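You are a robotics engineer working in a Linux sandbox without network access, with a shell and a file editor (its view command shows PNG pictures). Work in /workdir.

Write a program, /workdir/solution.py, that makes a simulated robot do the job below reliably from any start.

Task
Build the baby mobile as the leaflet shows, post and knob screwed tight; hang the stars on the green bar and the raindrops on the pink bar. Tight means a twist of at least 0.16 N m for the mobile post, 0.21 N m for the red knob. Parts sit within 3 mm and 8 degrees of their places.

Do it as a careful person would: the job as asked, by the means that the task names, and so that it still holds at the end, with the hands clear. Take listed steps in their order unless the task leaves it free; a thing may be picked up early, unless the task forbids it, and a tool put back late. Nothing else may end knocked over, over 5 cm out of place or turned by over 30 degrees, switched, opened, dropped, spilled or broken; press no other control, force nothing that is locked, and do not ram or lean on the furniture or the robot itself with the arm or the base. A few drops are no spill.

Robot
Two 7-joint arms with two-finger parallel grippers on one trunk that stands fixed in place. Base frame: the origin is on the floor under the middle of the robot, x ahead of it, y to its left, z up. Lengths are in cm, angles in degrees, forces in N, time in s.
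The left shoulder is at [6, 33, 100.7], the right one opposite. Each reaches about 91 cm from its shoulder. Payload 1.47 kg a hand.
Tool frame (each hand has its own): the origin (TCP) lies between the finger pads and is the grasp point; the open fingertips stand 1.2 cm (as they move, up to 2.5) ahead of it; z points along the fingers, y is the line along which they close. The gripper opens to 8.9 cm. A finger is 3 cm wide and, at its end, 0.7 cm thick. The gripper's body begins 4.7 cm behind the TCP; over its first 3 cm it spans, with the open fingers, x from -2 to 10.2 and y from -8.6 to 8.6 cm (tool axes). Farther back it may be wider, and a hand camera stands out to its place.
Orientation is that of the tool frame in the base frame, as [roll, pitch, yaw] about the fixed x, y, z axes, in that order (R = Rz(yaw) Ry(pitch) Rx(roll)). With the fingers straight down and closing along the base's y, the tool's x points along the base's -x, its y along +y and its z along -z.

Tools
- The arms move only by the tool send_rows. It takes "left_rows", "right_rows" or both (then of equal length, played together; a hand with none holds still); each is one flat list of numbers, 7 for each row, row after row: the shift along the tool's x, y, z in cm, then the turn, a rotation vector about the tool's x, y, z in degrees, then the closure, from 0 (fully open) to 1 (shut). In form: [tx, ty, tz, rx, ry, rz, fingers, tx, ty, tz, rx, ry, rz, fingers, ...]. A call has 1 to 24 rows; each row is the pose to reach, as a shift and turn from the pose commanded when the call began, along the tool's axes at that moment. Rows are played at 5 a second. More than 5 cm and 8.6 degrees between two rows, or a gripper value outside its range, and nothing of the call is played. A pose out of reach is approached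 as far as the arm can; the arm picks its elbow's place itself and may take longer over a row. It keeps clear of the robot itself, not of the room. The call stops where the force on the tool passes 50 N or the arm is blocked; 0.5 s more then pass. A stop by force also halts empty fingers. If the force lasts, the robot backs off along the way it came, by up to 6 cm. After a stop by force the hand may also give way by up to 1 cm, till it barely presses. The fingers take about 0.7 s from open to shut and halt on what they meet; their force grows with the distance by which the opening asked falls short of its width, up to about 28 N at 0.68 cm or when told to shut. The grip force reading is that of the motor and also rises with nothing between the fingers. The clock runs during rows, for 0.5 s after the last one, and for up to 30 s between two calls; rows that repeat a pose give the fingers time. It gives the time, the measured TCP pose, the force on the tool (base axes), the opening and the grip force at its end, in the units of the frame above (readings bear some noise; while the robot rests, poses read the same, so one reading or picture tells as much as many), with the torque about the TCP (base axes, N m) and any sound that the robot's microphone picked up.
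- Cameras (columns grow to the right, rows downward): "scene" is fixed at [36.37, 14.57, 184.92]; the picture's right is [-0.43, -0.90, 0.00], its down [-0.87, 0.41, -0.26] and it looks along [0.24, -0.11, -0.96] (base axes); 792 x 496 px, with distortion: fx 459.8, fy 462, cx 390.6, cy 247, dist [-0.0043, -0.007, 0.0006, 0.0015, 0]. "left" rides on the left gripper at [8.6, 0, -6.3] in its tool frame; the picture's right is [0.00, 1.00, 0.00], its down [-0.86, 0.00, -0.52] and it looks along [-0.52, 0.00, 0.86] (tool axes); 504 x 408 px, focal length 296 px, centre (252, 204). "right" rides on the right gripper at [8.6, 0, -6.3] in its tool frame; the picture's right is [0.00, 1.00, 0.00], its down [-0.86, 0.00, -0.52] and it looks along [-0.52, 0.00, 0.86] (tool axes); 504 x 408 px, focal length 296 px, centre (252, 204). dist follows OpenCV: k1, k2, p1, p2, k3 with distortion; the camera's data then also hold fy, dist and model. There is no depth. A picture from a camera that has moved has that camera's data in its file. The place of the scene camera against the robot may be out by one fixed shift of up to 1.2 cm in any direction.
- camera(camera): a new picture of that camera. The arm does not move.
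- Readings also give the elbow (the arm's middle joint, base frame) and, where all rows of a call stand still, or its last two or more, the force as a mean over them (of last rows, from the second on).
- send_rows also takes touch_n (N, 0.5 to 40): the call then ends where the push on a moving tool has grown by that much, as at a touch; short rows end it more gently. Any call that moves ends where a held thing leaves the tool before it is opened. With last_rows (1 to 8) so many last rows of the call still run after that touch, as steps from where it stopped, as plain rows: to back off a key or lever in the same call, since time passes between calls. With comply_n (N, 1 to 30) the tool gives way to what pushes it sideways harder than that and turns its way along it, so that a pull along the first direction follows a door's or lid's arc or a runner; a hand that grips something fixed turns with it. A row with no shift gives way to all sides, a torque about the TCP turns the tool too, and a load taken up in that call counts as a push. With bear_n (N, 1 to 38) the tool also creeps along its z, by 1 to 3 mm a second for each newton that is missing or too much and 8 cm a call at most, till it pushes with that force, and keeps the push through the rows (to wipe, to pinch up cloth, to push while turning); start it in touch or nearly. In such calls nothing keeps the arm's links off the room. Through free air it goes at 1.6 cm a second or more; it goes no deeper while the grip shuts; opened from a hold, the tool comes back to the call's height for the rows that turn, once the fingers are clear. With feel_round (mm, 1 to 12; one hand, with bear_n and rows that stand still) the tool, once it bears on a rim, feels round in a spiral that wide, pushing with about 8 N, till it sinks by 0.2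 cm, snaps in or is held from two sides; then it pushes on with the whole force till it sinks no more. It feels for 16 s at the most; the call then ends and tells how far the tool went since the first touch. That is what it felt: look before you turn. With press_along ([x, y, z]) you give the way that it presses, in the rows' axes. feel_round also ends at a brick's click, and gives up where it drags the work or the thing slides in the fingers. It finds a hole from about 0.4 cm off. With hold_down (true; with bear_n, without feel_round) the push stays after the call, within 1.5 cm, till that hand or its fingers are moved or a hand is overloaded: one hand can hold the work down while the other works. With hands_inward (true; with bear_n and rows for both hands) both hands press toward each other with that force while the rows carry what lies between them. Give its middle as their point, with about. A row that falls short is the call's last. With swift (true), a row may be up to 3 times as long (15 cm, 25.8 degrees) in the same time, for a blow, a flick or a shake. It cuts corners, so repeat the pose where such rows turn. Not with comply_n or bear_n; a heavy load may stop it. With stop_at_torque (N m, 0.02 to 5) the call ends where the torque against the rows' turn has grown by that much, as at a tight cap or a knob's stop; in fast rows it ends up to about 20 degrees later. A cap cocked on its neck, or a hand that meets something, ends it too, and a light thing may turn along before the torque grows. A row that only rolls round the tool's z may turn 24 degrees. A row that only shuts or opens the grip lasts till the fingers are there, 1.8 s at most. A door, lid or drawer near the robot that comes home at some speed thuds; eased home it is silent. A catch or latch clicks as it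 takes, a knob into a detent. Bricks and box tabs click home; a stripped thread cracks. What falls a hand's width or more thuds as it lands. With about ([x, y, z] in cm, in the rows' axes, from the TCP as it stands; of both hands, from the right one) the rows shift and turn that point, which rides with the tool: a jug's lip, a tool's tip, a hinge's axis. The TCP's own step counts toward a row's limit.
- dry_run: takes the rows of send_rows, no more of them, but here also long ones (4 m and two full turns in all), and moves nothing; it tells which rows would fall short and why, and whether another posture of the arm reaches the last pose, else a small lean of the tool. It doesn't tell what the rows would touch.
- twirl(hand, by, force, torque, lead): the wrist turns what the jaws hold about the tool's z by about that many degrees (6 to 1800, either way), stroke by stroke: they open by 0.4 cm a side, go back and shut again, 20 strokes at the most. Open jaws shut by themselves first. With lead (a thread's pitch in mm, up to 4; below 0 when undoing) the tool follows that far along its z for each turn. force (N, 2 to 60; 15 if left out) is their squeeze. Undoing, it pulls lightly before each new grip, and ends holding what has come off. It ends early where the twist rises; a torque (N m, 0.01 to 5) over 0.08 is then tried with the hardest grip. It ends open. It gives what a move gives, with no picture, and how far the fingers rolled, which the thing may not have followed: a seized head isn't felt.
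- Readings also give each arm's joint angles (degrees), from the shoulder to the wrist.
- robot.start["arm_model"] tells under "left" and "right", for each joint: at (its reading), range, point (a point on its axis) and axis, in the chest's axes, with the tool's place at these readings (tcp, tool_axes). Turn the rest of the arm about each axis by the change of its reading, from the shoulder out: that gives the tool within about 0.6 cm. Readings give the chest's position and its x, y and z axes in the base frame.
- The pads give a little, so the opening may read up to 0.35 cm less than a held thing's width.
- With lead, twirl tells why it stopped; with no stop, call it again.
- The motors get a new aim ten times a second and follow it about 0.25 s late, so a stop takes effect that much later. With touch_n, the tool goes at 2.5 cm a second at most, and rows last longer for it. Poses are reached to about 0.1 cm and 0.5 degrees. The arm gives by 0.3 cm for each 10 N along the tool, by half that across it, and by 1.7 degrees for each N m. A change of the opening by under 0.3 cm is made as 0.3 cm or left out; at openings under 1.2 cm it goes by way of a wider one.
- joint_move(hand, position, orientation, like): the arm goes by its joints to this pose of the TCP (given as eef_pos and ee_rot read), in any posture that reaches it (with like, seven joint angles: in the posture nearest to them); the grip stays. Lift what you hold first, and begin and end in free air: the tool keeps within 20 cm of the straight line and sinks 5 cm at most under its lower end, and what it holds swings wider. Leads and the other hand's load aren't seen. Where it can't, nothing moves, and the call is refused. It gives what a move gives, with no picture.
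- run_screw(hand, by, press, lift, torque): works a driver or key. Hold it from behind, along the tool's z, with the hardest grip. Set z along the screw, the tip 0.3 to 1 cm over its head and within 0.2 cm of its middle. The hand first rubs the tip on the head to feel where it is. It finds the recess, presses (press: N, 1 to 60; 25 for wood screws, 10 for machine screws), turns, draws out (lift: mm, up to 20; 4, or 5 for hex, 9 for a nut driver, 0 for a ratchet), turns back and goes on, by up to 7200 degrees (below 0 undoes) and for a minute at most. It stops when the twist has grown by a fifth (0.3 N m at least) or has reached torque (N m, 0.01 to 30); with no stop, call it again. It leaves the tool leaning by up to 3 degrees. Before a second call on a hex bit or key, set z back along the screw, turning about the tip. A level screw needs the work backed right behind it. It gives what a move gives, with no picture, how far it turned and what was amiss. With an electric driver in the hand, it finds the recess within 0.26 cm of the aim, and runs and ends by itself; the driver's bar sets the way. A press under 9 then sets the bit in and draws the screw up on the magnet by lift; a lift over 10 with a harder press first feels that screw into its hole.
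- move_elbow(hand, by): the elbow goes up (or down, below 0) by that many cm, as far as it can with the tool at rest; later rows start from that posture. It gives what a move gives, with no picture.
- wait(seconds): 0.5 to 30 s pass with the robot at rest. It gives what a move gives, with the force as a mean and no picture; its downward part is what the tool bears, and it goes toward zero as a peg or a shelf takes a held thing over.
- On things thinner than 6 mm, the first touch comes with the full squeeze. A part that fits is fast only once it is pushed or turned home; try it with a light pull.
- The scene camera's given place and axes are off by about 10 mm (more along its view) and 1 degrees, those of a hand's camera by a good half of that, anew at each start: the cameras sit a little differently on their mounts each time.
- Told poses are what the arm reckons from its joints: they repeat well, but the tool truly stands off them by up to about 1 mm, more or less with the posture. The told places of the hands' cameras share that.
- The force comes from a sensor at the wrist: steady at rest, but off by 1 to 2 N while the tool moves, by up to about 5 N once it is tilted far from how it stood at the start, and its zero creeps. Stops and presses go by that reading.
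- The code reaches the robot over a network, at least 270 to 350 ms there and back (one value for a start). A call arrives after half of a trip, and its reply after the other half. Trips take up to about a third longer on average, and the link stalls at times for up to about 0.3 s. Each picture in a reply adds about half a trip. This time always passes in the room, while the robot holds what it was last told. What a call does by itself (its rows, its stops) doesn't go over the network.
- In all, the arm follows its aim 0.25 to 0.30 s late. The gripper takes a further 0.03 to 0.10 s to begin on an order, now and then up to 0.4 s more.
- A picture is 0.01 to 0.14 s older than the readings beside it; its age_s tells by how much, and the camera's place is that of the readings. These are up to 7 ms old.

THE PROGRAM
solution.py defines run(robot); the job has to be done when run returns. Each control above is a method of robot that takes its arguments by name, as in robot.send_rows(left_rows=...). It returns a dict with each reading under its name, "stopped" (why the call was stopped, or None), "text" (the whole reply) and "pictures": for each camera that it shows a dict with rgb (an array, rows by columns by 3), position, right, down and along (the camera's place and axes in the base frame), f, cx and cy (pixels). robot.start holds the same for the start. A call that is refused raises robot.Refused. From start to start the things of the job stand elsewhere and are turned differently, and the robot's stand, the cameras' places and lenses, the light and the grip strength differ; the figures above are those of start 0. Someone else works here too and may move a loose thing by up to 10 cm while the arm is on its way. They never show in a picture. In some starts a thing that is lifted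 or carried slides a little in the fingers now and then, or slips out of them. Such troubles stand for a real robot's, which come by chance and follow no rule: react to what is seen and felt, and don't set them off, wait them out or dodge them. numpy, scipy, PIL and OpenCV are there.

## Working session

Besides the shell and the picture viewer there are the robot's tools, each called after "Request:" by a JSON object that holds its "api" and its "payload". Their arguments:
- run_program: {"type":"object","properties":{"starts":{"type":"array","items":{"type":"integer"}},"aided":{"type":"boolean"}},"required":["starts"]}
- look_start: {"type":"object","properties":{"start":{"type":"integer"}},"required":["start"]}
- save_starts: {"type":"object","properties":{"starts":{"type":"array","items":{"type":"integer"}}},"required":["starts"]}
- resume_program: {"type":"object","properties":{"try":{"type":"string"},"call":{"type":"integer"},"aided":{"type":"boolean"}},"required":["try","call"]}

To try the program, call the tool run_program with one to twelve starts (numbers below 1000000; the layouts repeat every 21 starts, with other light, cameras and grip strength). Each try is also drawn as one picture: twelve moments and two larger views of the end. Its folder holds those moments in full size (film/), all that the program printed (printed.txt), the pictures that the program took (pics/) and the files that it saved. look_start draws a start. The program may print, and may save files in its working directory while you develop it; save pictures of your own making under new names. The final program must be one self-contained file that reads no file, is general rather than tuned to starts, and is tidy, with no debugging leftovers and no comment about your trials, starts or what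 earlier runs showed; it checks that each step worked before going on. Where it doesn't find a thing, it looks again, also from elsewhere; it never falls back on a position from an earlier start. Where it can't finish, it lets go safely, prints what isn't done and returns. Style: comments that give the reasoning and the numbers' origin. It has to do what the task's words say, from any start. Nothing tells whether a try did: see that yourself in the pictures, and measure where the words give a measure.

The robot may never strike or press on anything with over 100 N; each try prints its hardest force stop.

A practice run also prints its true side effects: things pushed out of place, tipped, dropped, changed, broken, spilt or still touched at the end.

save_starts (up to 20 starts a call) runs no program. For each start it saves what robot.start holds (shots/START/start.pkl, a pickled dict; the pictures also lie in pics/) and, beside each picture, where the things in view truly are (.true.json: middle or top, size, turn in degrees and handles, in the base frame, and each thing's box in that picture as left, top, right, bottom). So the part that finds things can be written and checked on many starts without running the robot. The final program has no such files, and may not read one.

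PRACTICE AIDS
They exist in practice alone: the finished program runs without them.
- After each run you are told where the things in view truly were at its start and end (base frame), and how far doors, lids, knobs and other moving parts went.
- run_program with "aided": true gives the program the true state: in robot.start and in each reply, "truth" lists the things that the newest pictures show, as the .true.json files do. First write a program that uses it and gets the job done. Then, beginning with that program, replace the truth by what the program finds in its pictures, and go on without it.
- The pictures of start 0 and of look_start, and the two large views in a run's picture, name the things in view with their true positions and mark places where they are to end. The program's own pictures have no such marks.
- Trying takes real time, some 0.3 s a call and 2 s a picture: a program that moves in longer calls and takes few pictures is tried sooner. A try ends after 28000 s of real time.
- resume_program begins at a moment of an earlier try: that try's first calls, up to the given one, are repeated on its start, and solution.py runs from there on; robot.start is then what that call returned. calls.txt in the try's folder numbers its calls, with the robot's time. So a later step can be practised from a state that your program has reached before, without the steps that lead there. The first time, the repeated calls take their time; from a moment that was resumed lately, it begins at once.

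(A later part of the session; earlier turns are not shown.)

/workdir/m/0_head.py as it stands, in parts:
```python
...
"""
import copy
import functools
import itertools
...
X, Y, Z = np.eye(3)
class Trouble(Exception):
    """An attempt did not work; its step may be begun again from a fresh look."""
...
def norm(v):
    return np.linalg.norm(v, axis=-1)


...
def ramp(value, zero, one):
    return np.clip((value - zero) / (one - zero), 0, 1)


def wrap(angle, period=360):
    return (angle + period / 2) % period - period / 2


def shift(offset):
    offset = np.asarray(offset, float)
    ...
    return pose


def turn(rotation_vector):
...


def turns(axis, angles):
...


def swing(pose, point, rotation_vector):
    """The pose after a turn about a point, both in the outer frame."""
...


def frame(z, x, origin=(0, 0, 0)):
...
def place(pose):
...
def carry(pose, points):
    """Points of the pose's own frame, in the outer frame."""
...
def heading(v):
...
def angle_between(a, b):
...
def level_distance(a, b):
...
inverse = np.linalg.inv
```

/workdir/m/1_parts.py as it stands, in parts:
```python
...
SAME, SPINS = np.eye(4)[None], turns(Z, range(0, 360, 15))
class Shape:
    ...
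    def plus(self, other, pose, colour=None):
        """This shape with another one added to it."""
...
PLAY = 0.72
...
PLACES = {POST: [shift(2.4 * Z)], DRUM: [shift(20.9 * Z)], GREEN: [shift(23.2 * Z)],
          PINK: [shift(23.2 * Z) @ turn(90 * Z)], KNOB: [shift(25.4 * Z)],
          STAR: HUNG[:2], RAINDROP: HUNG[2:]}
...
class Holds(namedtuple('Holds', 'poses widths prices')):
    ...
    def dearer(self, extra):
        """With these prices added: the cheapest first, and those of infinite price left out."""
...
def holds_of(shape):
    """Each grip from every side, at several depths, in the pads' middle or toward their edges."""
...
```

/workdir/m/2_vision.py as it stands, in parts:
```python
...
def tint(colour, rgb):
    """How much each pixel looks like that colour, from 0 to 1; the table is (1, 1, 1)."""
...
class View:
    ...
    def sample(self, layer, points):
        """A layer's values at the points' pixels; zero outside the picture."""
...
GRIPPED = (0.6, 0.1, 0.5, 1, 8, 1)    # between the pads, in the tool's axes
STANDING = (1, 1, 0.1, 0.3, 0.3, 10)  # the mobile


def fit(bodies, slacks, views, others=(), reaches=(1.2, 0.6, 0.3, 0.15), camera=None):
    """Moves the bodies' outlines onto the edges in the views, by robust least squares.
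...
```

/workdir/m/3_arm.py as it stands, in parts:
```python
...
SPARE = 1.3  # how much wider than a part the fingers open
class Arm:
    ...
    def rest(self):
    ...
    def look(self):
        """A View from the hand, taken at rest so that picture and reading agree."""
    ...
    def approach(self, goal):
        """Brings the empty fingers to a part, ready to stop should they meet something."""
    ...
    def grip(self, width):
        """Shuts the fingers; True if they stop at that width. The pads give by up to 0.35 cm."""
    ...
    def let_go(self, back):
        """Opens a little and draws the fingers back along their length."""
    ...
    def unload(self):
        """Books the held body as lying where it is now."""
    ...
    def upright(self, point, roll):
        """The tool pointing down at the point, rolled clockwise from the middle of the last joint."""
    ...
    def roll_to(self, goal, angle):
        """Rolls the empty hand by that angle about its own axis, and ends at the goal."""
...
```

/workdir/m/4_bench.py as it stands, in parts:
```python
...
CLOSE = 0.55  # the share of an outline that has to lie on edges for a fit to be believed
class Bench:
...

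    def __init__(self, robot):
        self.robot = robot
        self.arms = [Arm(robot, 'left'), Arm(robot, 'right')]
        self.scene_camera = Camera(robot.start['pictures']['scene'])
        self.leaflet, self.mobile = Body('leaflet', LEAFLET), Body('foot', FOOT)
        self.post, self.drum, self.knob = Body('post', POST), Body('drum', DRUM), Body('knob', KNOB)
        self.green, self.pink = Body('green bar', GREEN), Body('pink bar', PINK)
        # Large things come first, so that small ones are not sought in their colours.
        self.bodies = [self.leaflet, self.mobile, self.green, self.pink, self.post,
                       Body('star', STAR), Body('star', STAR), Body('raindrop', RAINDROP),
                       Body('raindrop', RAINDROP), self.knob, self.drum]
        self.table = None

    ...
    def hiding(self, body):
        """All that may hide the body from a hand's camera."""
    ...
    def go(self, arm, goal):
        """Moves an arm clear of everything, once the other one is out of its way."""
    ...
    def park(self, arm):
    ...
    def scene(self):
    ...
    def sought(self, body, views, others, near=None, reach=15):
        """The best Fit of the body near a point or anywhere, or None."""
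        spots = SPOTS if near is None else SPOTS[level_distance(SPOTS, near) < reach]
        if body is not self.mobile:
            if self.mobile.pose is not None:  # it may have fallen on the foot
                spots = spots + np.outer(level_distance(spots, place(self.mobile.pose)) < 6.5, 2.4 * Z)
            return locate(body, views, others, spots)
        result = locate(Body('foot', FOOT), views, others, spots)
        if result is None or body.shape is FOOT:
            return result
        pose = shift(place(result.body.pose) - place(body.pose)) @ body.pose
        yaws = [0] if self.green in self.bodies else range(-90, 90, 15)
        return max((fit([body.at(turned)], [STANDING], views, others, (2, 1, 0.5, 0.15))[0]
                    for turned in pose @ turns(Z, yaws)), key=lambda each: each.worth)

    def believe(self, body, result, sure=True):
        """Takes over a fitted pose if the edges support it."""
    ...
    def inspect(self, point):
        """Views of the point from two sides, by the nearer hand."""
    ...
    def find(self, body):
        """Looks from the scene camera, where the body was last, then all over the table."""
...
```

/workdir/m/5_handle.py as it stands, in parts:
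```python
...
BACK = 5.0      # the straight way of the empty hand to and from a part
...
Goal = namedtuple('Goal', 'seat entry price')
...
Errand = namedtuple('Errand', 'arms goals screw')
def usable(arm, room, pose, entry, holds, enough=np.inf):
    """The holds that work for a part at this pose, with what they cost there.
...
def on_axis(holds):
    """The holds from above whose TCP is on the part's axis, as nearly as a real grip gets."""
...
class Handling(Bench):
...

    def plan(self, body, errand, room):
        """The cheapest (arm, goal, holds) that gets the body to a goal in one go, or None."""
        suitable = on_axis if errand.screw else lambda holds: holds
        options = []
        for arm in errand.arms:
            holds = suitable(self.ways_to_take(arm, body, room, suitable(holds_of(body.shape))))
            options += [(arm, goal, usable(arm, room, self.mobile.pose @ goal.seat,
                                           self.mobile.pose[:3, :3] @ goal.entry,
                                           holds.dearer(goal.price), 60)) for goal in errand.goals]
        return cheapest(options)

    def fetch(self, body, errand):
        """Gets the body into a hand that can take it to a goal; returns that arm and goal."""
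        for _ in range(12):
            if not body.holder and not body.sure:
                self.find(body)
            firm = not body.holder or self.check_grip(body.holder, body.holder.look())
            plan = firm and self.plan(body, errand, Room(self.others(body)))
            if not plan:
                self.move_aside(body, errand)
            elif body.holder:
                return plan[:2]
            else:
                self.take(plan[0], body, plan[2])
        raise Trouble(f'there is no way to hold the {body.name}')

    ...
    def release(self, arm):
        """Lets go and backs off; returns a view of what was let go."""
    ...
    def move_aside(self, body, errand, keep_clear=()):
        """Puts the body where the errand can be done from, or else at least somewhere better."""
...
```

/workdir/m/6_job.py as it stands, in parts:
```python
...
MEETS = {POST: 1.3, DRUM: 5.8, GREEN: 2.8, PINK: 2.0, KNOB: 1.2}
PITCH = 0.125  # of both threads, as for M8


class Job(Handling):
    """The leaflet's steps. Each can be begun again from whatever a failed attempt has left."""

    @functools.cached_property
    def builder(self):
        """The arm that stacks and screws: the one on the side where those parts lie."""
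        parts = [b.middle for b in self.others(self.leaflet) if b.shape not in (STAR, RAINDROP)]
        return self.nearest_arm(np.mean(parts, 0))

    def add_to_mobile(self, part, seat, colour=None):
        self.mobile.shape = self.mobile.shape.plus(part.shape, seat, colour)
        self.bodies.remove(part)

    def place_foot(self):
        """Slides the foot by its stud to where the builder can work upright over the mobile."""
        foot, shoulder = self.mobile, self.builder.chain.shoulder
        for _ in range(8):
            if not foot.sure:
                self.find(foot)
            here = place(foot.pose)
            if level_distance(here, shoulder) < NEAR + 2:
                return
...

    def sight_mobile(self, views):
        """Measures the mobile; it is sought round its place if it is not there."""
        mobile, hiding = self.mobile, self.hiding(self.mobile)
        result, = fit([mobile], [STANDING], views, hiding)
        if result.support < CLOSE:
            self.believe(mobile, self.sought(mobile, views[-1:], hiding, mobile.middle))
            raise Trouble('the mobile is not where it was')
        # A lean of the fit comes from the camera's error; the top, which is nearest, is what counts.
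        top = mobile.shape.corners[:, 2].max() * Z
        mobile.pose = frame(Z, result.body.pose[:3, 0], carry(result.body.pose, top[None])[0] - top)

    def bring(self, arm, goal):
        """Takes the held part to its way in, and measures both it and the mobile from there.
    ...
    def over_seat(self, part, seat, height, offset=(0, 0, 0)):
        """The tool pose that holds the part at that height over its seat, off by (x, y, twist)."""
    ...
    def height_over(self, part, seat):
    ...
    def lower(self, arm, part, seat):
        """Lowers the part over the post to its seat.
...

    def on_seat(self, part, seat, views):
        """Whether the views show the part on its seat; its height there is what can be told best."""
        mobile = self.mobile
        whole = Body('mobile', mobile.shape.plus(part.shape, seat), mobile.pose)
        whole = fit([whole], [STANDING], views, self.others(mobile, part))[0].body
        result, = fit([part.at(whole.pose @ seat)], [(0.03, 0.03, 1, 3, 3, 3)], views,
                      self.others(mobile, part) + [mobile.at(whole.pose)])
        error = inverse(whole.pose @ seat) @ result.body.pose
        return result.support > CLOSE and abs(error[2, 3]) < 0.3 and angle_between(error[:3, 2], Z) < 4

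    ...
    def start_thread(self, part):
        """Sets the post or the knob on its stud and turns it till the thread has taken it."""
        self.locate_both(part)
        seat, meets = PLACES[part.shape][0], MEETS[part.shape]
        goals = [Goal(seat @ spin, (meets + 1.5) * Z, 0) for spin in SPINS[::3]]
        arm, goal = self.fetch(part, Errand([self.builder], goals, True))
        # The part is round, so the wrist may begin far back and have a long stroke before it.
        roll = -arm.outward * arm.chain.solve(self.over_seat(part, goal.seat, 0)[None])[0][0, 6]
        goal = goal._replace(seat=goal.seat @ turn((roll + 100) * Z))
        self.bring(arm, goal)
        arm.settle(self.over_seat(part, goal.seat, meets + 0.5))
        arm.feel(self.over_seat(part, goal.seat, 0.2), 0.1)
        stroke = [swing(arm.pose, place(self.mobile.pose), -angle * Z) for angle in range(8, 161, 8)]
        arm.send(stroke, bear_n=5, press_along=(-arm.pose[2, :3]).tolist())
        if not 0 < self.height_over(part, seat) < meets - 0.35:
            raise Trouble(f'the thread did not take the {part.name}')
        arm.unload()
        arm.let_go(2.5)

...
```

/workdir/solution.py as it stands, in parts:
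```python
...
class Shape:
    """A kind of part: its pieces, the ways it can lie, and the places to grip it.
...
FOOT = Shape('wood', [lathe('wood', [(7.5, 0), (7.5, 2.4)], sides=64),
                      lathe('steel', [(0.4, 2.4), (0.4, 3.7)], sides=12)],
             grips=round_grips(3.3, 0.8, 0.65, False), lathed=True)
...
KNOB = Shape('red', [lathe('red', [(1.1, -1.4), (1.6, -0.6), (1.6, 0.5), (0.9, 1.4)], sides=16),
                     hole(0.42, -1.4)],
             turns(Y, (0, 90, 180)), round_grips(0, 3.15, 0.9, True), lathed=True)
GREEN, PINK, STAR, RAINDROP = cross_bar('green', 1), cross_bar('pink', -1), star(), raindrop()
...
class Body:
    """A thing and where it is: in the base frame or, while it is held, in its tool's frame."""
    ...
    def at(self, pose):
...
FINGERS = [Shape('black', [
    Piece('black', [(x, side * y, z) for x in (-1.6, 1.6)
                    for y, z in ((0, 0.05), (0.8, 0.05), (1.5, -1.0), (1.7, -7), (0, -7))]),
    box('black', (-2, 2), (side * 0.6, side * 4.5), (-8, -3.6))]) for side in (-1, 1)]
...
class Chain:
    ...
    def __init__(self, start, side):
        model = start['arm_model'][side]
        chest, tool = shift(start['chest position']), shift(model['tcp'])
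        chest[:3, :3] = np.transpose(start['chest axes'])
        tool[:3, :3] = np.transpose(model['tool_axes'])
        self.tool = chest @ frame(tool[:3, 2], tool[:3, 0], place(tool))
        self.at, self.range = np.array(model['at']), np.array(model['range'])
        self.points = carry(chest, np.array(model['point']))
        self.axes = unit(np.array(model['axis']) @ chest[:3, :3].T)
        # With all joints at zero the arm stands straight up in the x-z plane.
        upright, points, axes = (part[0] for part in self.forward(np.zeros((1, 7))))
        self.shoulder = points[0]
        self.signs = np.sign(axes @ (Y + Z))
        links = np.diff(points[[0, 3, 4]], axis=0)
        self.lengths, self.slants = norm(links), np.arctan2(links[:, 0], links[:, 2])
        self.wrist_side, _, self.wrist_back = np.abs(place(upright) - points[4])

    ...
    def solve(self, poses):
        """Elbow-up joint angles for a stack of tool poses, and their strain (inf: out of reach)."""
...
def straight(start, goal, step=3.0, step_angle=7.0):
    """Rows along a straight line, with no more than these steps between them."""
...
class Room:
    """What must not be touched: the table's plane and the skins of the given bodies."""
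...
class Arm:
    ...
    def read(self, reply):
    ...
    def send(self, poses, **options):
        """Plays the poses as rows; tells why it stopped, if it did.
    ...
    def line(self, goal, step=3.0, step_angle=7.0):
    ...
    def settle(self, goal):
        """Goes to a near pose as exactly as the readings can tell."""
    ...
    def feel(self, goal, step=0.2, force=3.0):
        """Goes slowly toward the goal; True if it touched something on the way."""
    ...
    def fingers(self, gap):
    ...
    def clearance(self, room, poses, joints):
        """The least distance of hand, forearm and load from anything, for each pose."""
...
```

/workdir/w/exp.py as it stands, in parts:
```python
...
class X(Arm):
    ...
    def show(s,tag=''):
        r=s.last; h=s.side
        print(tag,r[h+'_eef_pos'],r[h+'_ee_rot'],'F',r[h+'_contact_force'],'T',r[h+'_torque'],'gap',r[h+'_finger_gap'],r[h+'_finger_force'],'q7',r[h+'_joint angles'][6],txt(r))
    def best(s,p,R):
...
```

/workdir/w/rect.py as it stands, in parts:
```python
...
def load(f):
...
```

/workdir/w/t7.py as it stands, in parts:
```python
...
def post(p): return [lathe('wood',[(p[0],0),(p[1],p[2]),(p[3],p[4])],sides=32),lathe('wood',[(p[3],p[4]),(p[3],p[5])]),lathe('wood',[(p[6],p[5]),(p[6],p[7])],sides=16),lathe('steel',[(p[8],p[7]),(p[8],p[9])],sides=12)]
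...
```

View /workdir/start0/pics/000_scene.png

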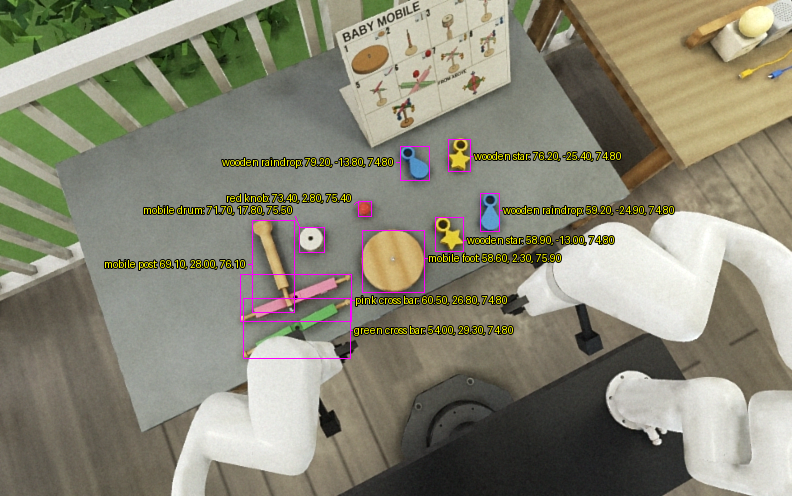

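```bash
cd /workdir; python - <<'EOF'
s=open('m/6_job.py').read()
a=s.index("    def on_seat(self"); 
new='''    def misfit(self, part, seat, views, slack):
        """The part's pose in its seat's frame as the views show it, or None if it is not there.

        Mobile and part are fitted in the same views, so the camera's error drops out.
        """
        mobile, others = self.mobile, self.others(self.mobile, part)
        whole = Body('mobile', mobile.shape.plus(part.shape, seat, 'mask'), mobile.pose)
        pose = fit([whole], [STANDING], views, others)[0].body.pose
        result, = fit([part.at(pose @ seat)], [slack], views, others + [mobile.at(pose)])
        return inverse(pose @ seat) @ result.body.pose if result.support > CLOSE else None

    def on_seat(self, part, seat, views):
        """The post centres a part, so only its height and its lean can be wrong."""
        error = self.misfit(part, seat, views, (0.03, 0.03, 1, 3, 3, 3))
        return error is not None and abs(error[2, 3]) < 0.3 and angle_between(error[:3, 2], Z) < 4

    def on_post(self, part, height):
        """Whether a loose part is round the mobile's axis, at most that high over its seat."""
        return (not part.holder and level_distance(place(part.pose), place(self.mobile.pose)) < 0.6
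                and abs(self.height_over(part, PLACES[part.shape][0])) < height)

    def locate_both(self, part):
        for body in (self.mobile, part):
            if not body.sure and not body.holder:
                self.find(body)

    def stack(self, part):
        """Puts the drum or a bar over the post."""
        self.locate_both(part)
        seat, entry = PLACES[part.shape][0], (MEETS[part.shape] + 1.5) * Z
        if self.on_post(part, 0.3) and (part is self.drum or part.pose[2, 2] > 0):
            views = self.inspect(part.middle)  # it has fallen into its place
        else:
            spins = turns(Z, (0, 180) if part is self.pink else range(0, 360, 30))
            goals = [Goal(seat @ spin, entry, (part is self.green) * self.crowding(spin)) for spin in spins]
            arm, goal = self.fetch(part, Errand([self.builder], goals, False))
            self.bring(arm, goal)
            self.lower(arm, part, goal.seat)
            views = [self.release(arm)]
        if part is self.green:  # from now on the green bar gives the mobile its heading
            self.mobile.pose = frame(Z, part.pose[:3, 0], place(self.mobile.pose))
        if not self.on_seat(part, seat, views):
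            part.sure = False
            raise Trouble(f'the {part.name} is not on its seat')
        self.add_to_mobile(part, seat)

    def crowding(self, spin):
        """A price for pegs that would stand out over the parts that are stacked next."""
        pegs = carry(self.mobile.pose @ spin, 13.8 * np.array([X, Y, -X, -Y]))
        return sum(3 * ramp(level_distance(pegs, body.middle).min(), 12, 4)
                   for body in (self.pink, self.knob) if body.pose is not None)

    # ------------------------------------------------------------ the two screws

    def screw(self, part, torque):
        self.locate_both(part)
        if not (self.on_post(part, MEETS[part.shape] - 0.35) and part.pose[2, 2] > 0.99):
            self.start_thread(part)
        self.tighten(part, torque)
        self.add_to_mobile(part, PLACES[part.shape][0])

    def start_thread(self, part):
        """Sets the post or the knob on its stud and turns it till the thread has taken it."""
        seat, meets = PLACES[part.shape][0], MEETS[part.shape]
        goals = [Goal(seat @ spin, (meets + 1.5) * Z, 0) for spin in SPINS[::3]]
        arm, goal = self.fetch(part, Errand([self.builder], goals, True))
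        # The part is round, so the wrist may begin far back and have a long stroke before it.
        roll = -arm.outward * arm.chain.solve(self.over_seat(part, goal.seat, 0)[None])[0][0, 6]
        goal = goal._replace(seat=goal.seat @ turn((roll + 100) * Z))
        self.bring(arm, goal)
        arm.settle(self.over_seat(part, goal.seat, meets + 0.5))
        arm.feel(self.over_seat(part, goal.seat, 0.2), 0.1)
        stroke = [swing(arm.pose, place(self.mobile.pose), -angle * Z) for angle in range(8, 161, 8)]
        arm.send(stroke, bear_n=5, press_along=(-arm.pose[2, :3]).tolist())
        if not -0.2 < self.height_over(part, seat) < meets - 0.35:
            raise Trouble(f'the thread did not take the {part.name}')
        arm.unload()
        arm.let_go(2.5)

    def hover(self, point, width):
        """Opens the builder's fingers over a point; views from opposite sides cancel each other's error."""
        arm = self.builder
        arm.fingers(width + SPARE)
        self.go(arm, arm.upright(point + 3.5 * Z, 40))
        views = [arm.look()]
        arm.roll_to(arm.pose @ turn(-180 * Z), -180)
        return views + [arm.look()]

    def tighten(self, part, torque):
        """Runs a screw down in long strokes, and then turns it slowly up to the torque."""
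        arm, seat = self.builder, PLACES[part.shape][0]
        over, width = top_hold(part.shape)
        views = self.hover(place(part.pose) + over * Z, width)
        if not self.believe(part, fit([part], [UPRIGHT], views, self.hiding(part))[0]):
            part.sure = self.mobile.sure = False
            raise Trouble(f'the {part.name} is not where it was')
        self.mobile.pose[:2, 3] = carry(part.pose, over * Z[None])[0, :2]
        height, push, rolled = max(self.height_over(part, seat), 0), 0, 0
        for _ in range(16):
            start = arm.upright(place(self.mobile.pose @ seat) + (over + height) * Z, -140)
            if rolled:
                arm.roll_to(start, -rolled)
            else:
                arm.approach(start)
            idle = arm.force[2]
            if not arm.grip(width):
                raise Trouble(f'the fingers did not get the {part.name}')
            if push:  # only friction holds the foot, and that takes a firm push
                angles = np.r_[np.zeros(4), np.arange(3, 61, 3)]
                stopped = arm.send(start @ turns(Z, angles), bear_n=push, stop_at_torque=torque)
            else:  # a running thread takes about 0.03 N m
                stopped = arm.send(start @ turns(Z, range(20, 281, 20)), bear_n=5, stop_at_torque=0.09)
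            rolled = 140 - arm.outward * arm.joints[6]
            rolled += wrap(heading(start[:3, 0]) - heading(arm.pose[:3, 0]) - rolled)
            height = max(height - PITCH * rolled / 360, 0)
            tight = push and stopped and abs(arm.torque[2]) > 0.7 * torque
            # The arm has given 0.03 cm for each newton, and would lurch if let go under that load.
            arm.send([arm.pose @ shift(-0.03 * (arm.force[2] - idle) * Z)])
            arm.fingers(width + SPARE)
            if tight:
                break
            push = (push + 5 if push else 18) if stopped or 0 < push < 28 else 0
        else:
            raise Trouble(f'the {part.name} does not get tight')
        arm.let_go(BACK)
        if part is self.knob:  # the bars may have turned along
            self.mobile.pose = self.turned(self.mobile.pose, self.inspect(place(self.mobile.pose @ seat)))
        if not self.on_seat(part, seat, [arm.look()]):
            raise Trouble(f'the {part.name} is tight but not on its seat')

    # ------------------------------------------------------------ the ornaments

    def turn_mobile(self, angle):
        """Turns the whole mobile by its knob: clockwise, so that neither thread comes loose."""
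        arm, (over, width) = self.builder, top_hold(KNOB)
        top = PLACES[KNOB][0] @ shift(over * Z)
        self.sight_mobile(self.hover(place(self.mobile.pose @ top), width))
        start = arm.upright(place(self.mobile.pose @ top), -140)
        arm.approach(start)
        if not arm.grip(width):
            raise Trouble('the fingers did not get the knob')
        # It starts and stops gently, so that the ornaments do not swing.
        ease = (1 - np.cos(np.linspace(0, np.pi, 25)[1:])) / 2
        arm.send(start @ turns(Z, angle * ease))
        self.mobile.pose = arm.pose @ inverse(start) @ self.mobile.pose
        arm.let_go(BACK)
        self.sight_mobile([arm.look()])

    def pegs(self, shape):
        """The goals for an ornament: its ring goes over a free peg's end bead, centred on the peg."""
        return [Goal(shift(PLAY * Z) @ seat, 4.5 * seat[:3, 2], 0) for seat in PLACES[shape]
                if not any(np.allclose(seat, taken) for taken in self.hung.values())]

    def choose_ornament(self, loose):
        """The one to hang next, and the angle by which the mobile has to be turned for it."""
        errand, options = Errand(self.arms, self.pegs(loose[0].shape), False), []
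        for angle in range(0, 271, 30):
            mobile = self.mobile.at(self.mobile.pose @ turn(-angle * Z))
            for part in loose:
                plan = self.plan(part, errand, Room(self.others(part, self.mobile) + [mobile]), mobile)
                if plan:
                    options.append((plan[2].prices[0] + 2.5 * (angle > 0) + angle / 200, part, angle))
        return min(options, key=lambda option: option[0], default=(0, loose[0], self.facing(errand)))[1:]

    def facing(self, errand):
        """The turn that points a free peg at the arm on the ornaments' side."""
        helper, = (arm for arm in self.arms if arm is not self.builder)
        wanted = heading(helper.chain.shoulder - place(self.mobile.pose))
        angle = min((heading((self.mobile.pose @ goal.seat)[:3, 2]) - wanted + 45) % 360 for goal in errand.goals)
        return 0 if angle < 90 else min(angle - 45, 270)

    def hang(self, shape):
        """Hangs one more ornament of this kind on its bar."""
        loose = [body for body in self.bodies if body.shape is shape]
        loose = [body for body in loose if body.holder] or loose
        for part in loose:
            self.locate_both(part)
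        for part, goal in itertools.product(loose, self.pegs(shape)):
            seat = shift(-PLAY * Z) @ goal.seat
            if not part.holder and norm(place(part.pose) - place(self.mobile.pose @ seat)) < 0.5:
                if self.hangs(part, seat, self.inspect(part.middle)):  # it has fallen into its place
                    return self.book(part, seat)
        part, angle = self.choose_ornament(loose)
        if angle and not part.holder:
            self.turn_mobile(angle)
        arm, goal = self.fetch(part, Errand(self.arms, self.pegs(shape), False))
        self.bring(arm, goal)
        seat, home = shift(-PLAY * Z) @ goal.seat, self.over_seat(part, goal.seat, 0)
        outside = shift(self.mobile.pose[:3, :3] @ goal.entry) @ home
        arm.settle(outside)
        if arm.feel(home, 0.2, 2):
            arm.line(outside, 1)
            raise Trouble(f'the {part.name} met the end of its peg')
        arm.settle(self.over_seat(part, seat, 0.1))
        if not self.hangs(part, seat, [self.release(arm)]):
            part.sure = False
            raise Trouble(f'the {part.name} does not hang in its place')
        self.book(part, seat)

    def hangs(self, part, seat, views):
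        """Whether it hangs near the middle of the free peg; gravity sees to the rest."""
        error = self.misfit(part, seat, views, (0.5, 0.5, 0.3, 8, 8, 8))
        return error is not None and norm(error[:2, 3]) < 0.5 and abs(error[2, 3]) < 0.3

    def book(self, part, seat):
        # It may swing, so it is no guide to the mobile's pose; it only hides and hinders.
        self.hung[part] = seat
        self.add_to_mobile(part, seat, 'mask')

    def review(self):
        """Checks with the hands clear that nothing has been knocked off its peg meanwhile."""
        for arm in self.arms:
            self.park(arm)
        view = self.scene()
        for part, seat in list(self.hung.items()):
            pose = self.mobile.pose @ seat
            if view.sample(tint(part.shape.colour, view.rgb), carry(pose, part.shape.skin)).mean() > 0.3:
                continue
            self.remove_from_mobile(part)
            if self.hangs(part, seat, self.inspect(place(pose))):
                self.book(part, seat)
        while len(self.hung) < 4:
            self.hang(next(body.shape for body in self.bodies if body.shape in (STAR, RAINDROP)))
        for arm in self.arms:
            self.park(arm)

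    # ------------------------------------------------------------ when an attempt fails

    def attempt(self, step, *arguments):
        """Tries a step till it works; False if it never does."""
        for _ in range(ATTEMPTS):
            try:
                step(*arguments)
                return True
            except (Trouble, self.robot.Refused) as trouble:
                print(f'Trying again, since {trouble}.')
            for arm in self.arms:
                with contextlib.suppress(Trouble, self.robot.Refused):
                    self.withdraw(arm)
        return False

    def withdraw(self, arm):
        """Gets a hand away from whatever it was at."""
        if arm.held is self.mobile:
            arm.unload()
        if arm.parked:
            return
        if not arm.held and arm.closure == 1:
            arm.fingers(arm.gap + SPARE)
        ways = [straight(arm.pose, shift(BACK * way) @ arm.pose, 1.0) for way in (Z, -arm.pose[:3, 2])]
        room = Room(self.others())
        best = max(ways if not arm.held else ways[:1],
                   key=lambda poses: arm.clearance(room, poses, np.tile(arm.joints, (len(poses), 1))).mean())
        arm.feel(best[-1], 0.5, 6)

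    def give_up(self):
        """Puts down what is held and takes the hands away."""
        for arm in self.arms:
            with contextlib.suppress(Trouble, self.robot.Refused):
                if arm.held:
                    self.move_aside(arm.held, Errand([arm], [], False))
                self.park(arm)


def run(robot):
    job = Job(robot)
    # The torques are half again and a third again what the task asks; the reading is off by 0.02.
    steps = [('finding the parts', job.survey), ('placing the foot', job.place_foot),
             ('screwing the post tight', job.screw, job.post, 0.24),
             ('stacking the drum', job.stack, job.drum),
             ('stacking the green bar', job.stack, job.green),
             ('stacking the pink bar', job.stack, job.pink),
             ('screwing the knob tight', job.screw, job.knob, 0.28),
             ('hanging the first star', job.hang, STAR), ('hanging the second star', job.hang, STAR),
             ('hanging the first raindrop', job.hang, RAINDROP),
             ('hanging the second raindrop', job.hang, RAINDROP), ('the last check', job.review)]
    for number, (name, *step) in enumerate(steps):
        if not job.attempt(*step):
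            job.give_up()
            print('Not done:', ', '.join(name for name, *_ in steps[number:]) + '.')
            return
        print(f'Done: {name}.')
'''
s=s[:a]+new
s=s.replace('''PITCH = 0.125  # of both threads, as for M8
''','''PITCH = 0.125  # of both threads, as for M8
ATTEMPTS = 10


def top_hold(shape):
    """The TCP's height on the axis of a screw, and the screw's width there."""
    holds = on_axis(holds_of(shape)).dearer(0)
    return holds.poses[0, 2, 3], holds.widths[0]
''')
s=s.replace('''    @functools.cached_property
    def builder''','''    def __init__(self, robot):
        super().__init__(robot)
        self.hung = {}  # ornament: seat

    @functools.cached_property
    def builder''')
s=s.replace('''        self.bodies.remove(part)
''','''        self.bodies.remove(part)

    def remove_from_mobile(self, part):
        hung, self.hung = self.hung, {}
        self.mobile.shape = Shape('wood', [p for p in self.mobile.shape.pieces if p.colour != 'mask'])
        self.bodies += hung
        part.pose, part.sure = self.mobile.pose @ hung.pop(part), False
        for other, seat in hung.items():
            self.book(other, seat)
''')
s=s.replace("self.mobile.pose = self.turned(self.mobile.pose, self.inspect(place(self.mobile.pose @ seat)))","self.believe(self.mobile, self.turned(self.mobile.pose, [arm.look()], self.others(self.mobile)))")
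open('m/6_job.py','w').write(s)

s=open('m/4_bench.py').read()
s=s.replace('''        pose = shift(place(result.body.pose) - place(body.pose)) @ body.pose
        yaws = [0] if self.green in self.bodies else range(-90, 90, 15)
        return max((fit([body.at(turned)], [STANDING], views, others, (2, 1, 0.5, 0.15))[0]
                    for turned in pose @ turns(Z, yaws)), key=lambda each: each.worth)
''','''        return self.turned(shift(place(result.body.pose) - place(body.pose)) @ body.pose, views, others)

    def turned(self, pose, views, others):
        """The best Fit of the mobile at this place, whichever way its bars point by now."""
        yaws = [0] if self.green in self.bodies else range(-90, 90, 15)
        return max((fit([self.mobile.at(each)], [STANDING], views, others, (2, 1, 0.5, 0.15))[0]
                    for each in pose @ turns(Z, yaws)), key=lambda each: each.worth)
''')
open('m/4_bench.py','w').write(s)
s=open('m/5_handle.py').read()
s=s.replace('''    def plan(self, body, errand, room):
        """The cheapest (arm, goal, holds) that gets the body to a goal in one go, or None."""
''','''    def plan(self, body, errand, room, mobile=None):
        """The cheapest (arm, goal, holds) that gets the body to a goal in one go, or None."""
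        pose = (mobile or self.mobile).pose
''').replace('''            options += [(arm, goal, usable(arm, room, self.mobile.pose @ goal.seat,
                                           self.mobile.pose[:3, :3] @ goal.entry,
''','''            options += [(arm, goal, usable(arm, room, pose @ goal.seat, pose[:3, :3] @ goal.entry,
''')
open('m/5_handle.py','w').write(s)
s=open('m/2_vision.py').read()
s=s.replace("STANDING = (1, 1, 0.1, 0.3, 0.3, 10)  # the mobile\n","STANDING = (1, 1, 0.1, 0.3, 0.3, 10)  # the mobile\nUPRIGHT = (1, 1, 0.3, 0.3, 0.3, 1)    # a screw on its stud\n")
open('m/2_vision.py','w').write(s)
s=open('m/0_head.py').read()
s=s.replace("import copy\n","import contextlib\nimport copy\n")
open('m/0_head.py','w').write(s)
EOF
cat > m/9_dev.py <<'EOF'


# ================================================================ DEVELOPMENT HOOKS
import pickle as _pk, os as _os, time as _time, traceback as _tb, json as _json, inspect as _insp
np.set_printoptions(precision=2, suppress=True, linewidth=200)
_S = dict(n=0, t=0.0, truth={}, job=None, depth=0)
_CFG = _json.load(open('/workdir/w/cfg.json'))
def _log(*a): print(f"[{_S['n']} {_S['t']:.0f}s]", *a, flush=True)
class _Robot:
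    def __init__(s, r):
        s._r, s.start, s.Refused = r, r.start, r.Refused; s._note(r.start)
    def _note(s, rep):
        _S['t'] = rep.get('t', _S['t']) or _S['t']; _S['last'] = rep
        if rep.get('truth'): _S['truth'] = rep['truth']
    def __getattr__(s, name):
        f = getattr(s._r, name)
        def g(**k):
            _S['n'] += 1
            try: rep = f(**k)
            except s.Refused as e:
                _log('REFUSED', name, str(e)[:200]); raise
            s._note(rep)
            snd = [l for l in rep.get('text', '').split('\n') if 'sound' in l.lower() or 'heard' in l.lower()]
            if snd: _log('   SOUND', snd)
            return rep
        return g
def _p(pose):
    r = Rotation.from_matrix(pose[:3, :3]).as_euler('xyz', degrees=True)
    return f"{place(pose)} {np.round(r, 1)}"
def _truth(body):
    key = {'foot': 'foot', 'green bar': 'green', 'pink bar': 'pink'}.get(body.name, body.name)
    T = [t for t in (_S['truth'] or []) if key in t['name']]
    if not T or body.pose is None: return ''
    pose = body.holder.pose @ body.pose if body.holder else body.pose
    c = carry(pose, (FOOT if key == 'foot' else body.shape).centre[None])[0]
    t = min(T, key=lambda t: norm(np.array(t['centre']) - c))
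    return f"err {c - np.array(t['centre'])} tyaw {t['yaw']} ttilt {t.get('tilt')}"
def _wrap(cls, name, before=None, after=None):
    f = getattr(cls, name)
    def g(self, *a, **k):
        if before: before(self, *a, **k)
        t0 = _time.process_time()
        r = f(self, *a, **k)
        if after: after(self, r, *a, **k)
        if _time.process_time() - t0 > 8 and name in ('plan', 'route', 'sought', 'choose_ornament', 'check_grip'): _log('   slow', name, round(_time.process_time() - t0))
        return r
    setattr(cls, name, g)
def _nm(a): return ' '.join(x.name if isinstance(x, Body) else x.side if isinstance(x, Arm) else f'{x:.2f}' if isinstance(x, (int, float)) else '' for x in a)
def _bel(self, r, body, result, sure=True):
    if result is None: _log('  believe', body.name, 'None')
    elif sure or not r or _CFG.get('verbose'): _log('  believe', body.name, r, f'sup {result.support:.2f} n {result.good:.0f}', _p(result.body.pose), 'held' if body.holder else '', _truth(result.body))
_wrap(Bench, 'believe', after=_bel)
for _n in 'find take move_aside set_down push slide_foot bring lower start_thread tighten turn_mobile withdraw give_up'.split():
    _wrap(Job, _n, before=lambda self, *a, _n=_n, **k: _log(_n, _nm(a)))
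_wrap(Job, 'sight_mobile', after=lambda self, r, v: _log('  mobile', _p(self.mobile.pose), _truth(self.mobile)))
_wrap(Job, 'misfit', after=lambda self, r, part, seat, *a: _log('  misfit', part.name, None if r is None else _p(r), _truth(part.at(self.mobile.pose @ seat))))
_wrap(Job, 'choose_ornament', after=lambda self, r, *a: _log('  choose', r[0].name, r[0].middle, r[1]))
_wrap(Job, 'fetch', after=lambda self, r, body, e: _log('  fetched', r[0].side, 'goal tool', _p(self.over_seat(body, r[1].seat, 0)), 'in hand', _p(body.pose)))
for _n in ('plan', 'sought', 'check_grip'): _wrap(Job, _n)
_wrap(Arm, 'route', after=lambda self, r, goal, *a: r is None and _log('  no route', _p(goal)))
_wrap(Arm, 'grip', after=lambda self, r, w: _log('  grip', self.side, r, f'{self.gap:.2f}/{w}', _p(self.pose), 'F', self.force))
def _snd(self, r, poses, **o):
    if r or 'bear_n' in o:
        h = ''
        if self.held and self.held.shape in PLACES: h = f"h={_S['job'].height_over(self.held, PLACES[self.held.shape][0]):.2f}"
        _log('  send', {k: v for k, v in o.items() if k != 'press_along'}, (r or '')[-45:], _p(self.pose), 'F', self.force, 'T', self.torque, h)
_wrap(Arm, 'send', after=_snd)
def _look(self, v):
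    if _CFG.get('views'): _dump((v, [b.at(b.pose) for b in _S['job'].bodies if b.pose is not None]), f"view_{_S['n']}.pkl")
_wrap(Arm, 'look', after=_look)
def _named():
    return {k: v for k, v in globals().items() if isinstance(v, (Shape, type)) and getattr(v, '__module__', None) in (Shape.__module__, None) or isinstance(v, Shape)}
class _P(_pk.Pickler):
    def persistent_id(s, o):
        if isinstance(o, _Robot): return 'ROBOT'
        if any(o is f for f in FINGERS): return 'F%d' % [o is f for f in FINGERS].index(True)
        return s.names.get(id(o))
def _dump(o, name):
    with open(name, 'wb') as f:
        p = _P(f); p.names = {id(v): k for k, v in _named().items()}; p.dump(o)
def _load(name, robot=None):
    class U(_pk.Unpickler):
        def persistent_load(s, k): return robot if k == 'ROBOT' else FINGERS[int(k[1])] if k in ('F0', 'F1') else globals()[k]
    return U(open(name, 'rb')).load()
_attempt = Job.attempt
def _att(self, step, *a):
    _S['job'] = self; _S['step'] = _S.get('step', -1) + 1
    if _S['step'] < _S.get('from', 0): return True
    if _S['step'] > _CFG.get('until', 99): raise SystemExit
    def logged(*a):
        _dump((self, _S['step']), f"state_{_S['n']}.pkl"); _log('=== STEP', _S['step'], step.__name__, _nm(a))
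        try: return step(*a)
        except Trouble as e: _log('TROUBLE', e, '<', ' < '.join(f.name for f in _tb.extract_tb(e.__traceback__)[::-1] if f.name not in ('g', 'logged'))); raise
    return _attempt(self, logged, *a)
Job.attempt = _att
_run, _Job = run, Job
def run(robot):
    global Job
    robot = _Robot(robot)
    if 'arm_model' not in robot.start:
        import glob as _g
        best = None
        for f in _CFG['resume']:
            job, step = _load(f, robot)
            d = sum(norm(place(a.pose) - robot.start[a.side + '_eef_pos']) for a in job.arms)
            if best is None or d < best[0]: best = d, job, step, f
        _, job, _S['from'], f = best
        _S['n'] = int(f.split('_')[-1][:-4]); print('resumed', f, best[0])
        for a in job.arms: a.read(robot.start)
        class Job(_Job):
            def __new__(cls, r):
                globals()['Job'] = _Job
                return job
    try: _run(robot)
    except SystemExit: pass
    except Exception: _tb.print_exc(file=__import__('sys').stdout)
    _log('END cpu', round(_time.process_time()))
EOF
cat > mk.sh <<'EOF'
#!/bin/bash
# mk.sh [final]
cd /workdir
if [ "$1" = final ]; then cat m/[0-8]*.py > solution.py; else cat m/[0-9]*.py > solution.py; fi
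OMP_NUM_THREADS=1 python -c "import solution" && wc -l solution.py
EOF
chmod +x mk.sh; echo '{"views":1,"until":3}' > w/cfg.json; ./mk.sh; python -m pyflakes solution.py 2>/dev/null | head; df -h /workdir | tail -1; cat runs/013_start41/calls.txt | head -5
```

```text
2079 solution.py
/dev/vda        252G  1.8G   80G   3% /
1 3.6 s joint_move
2 6.1 s joint_move
3 7.5 s send_rows
4 9.0 s send_rows
5 10.9 s send_rows
```

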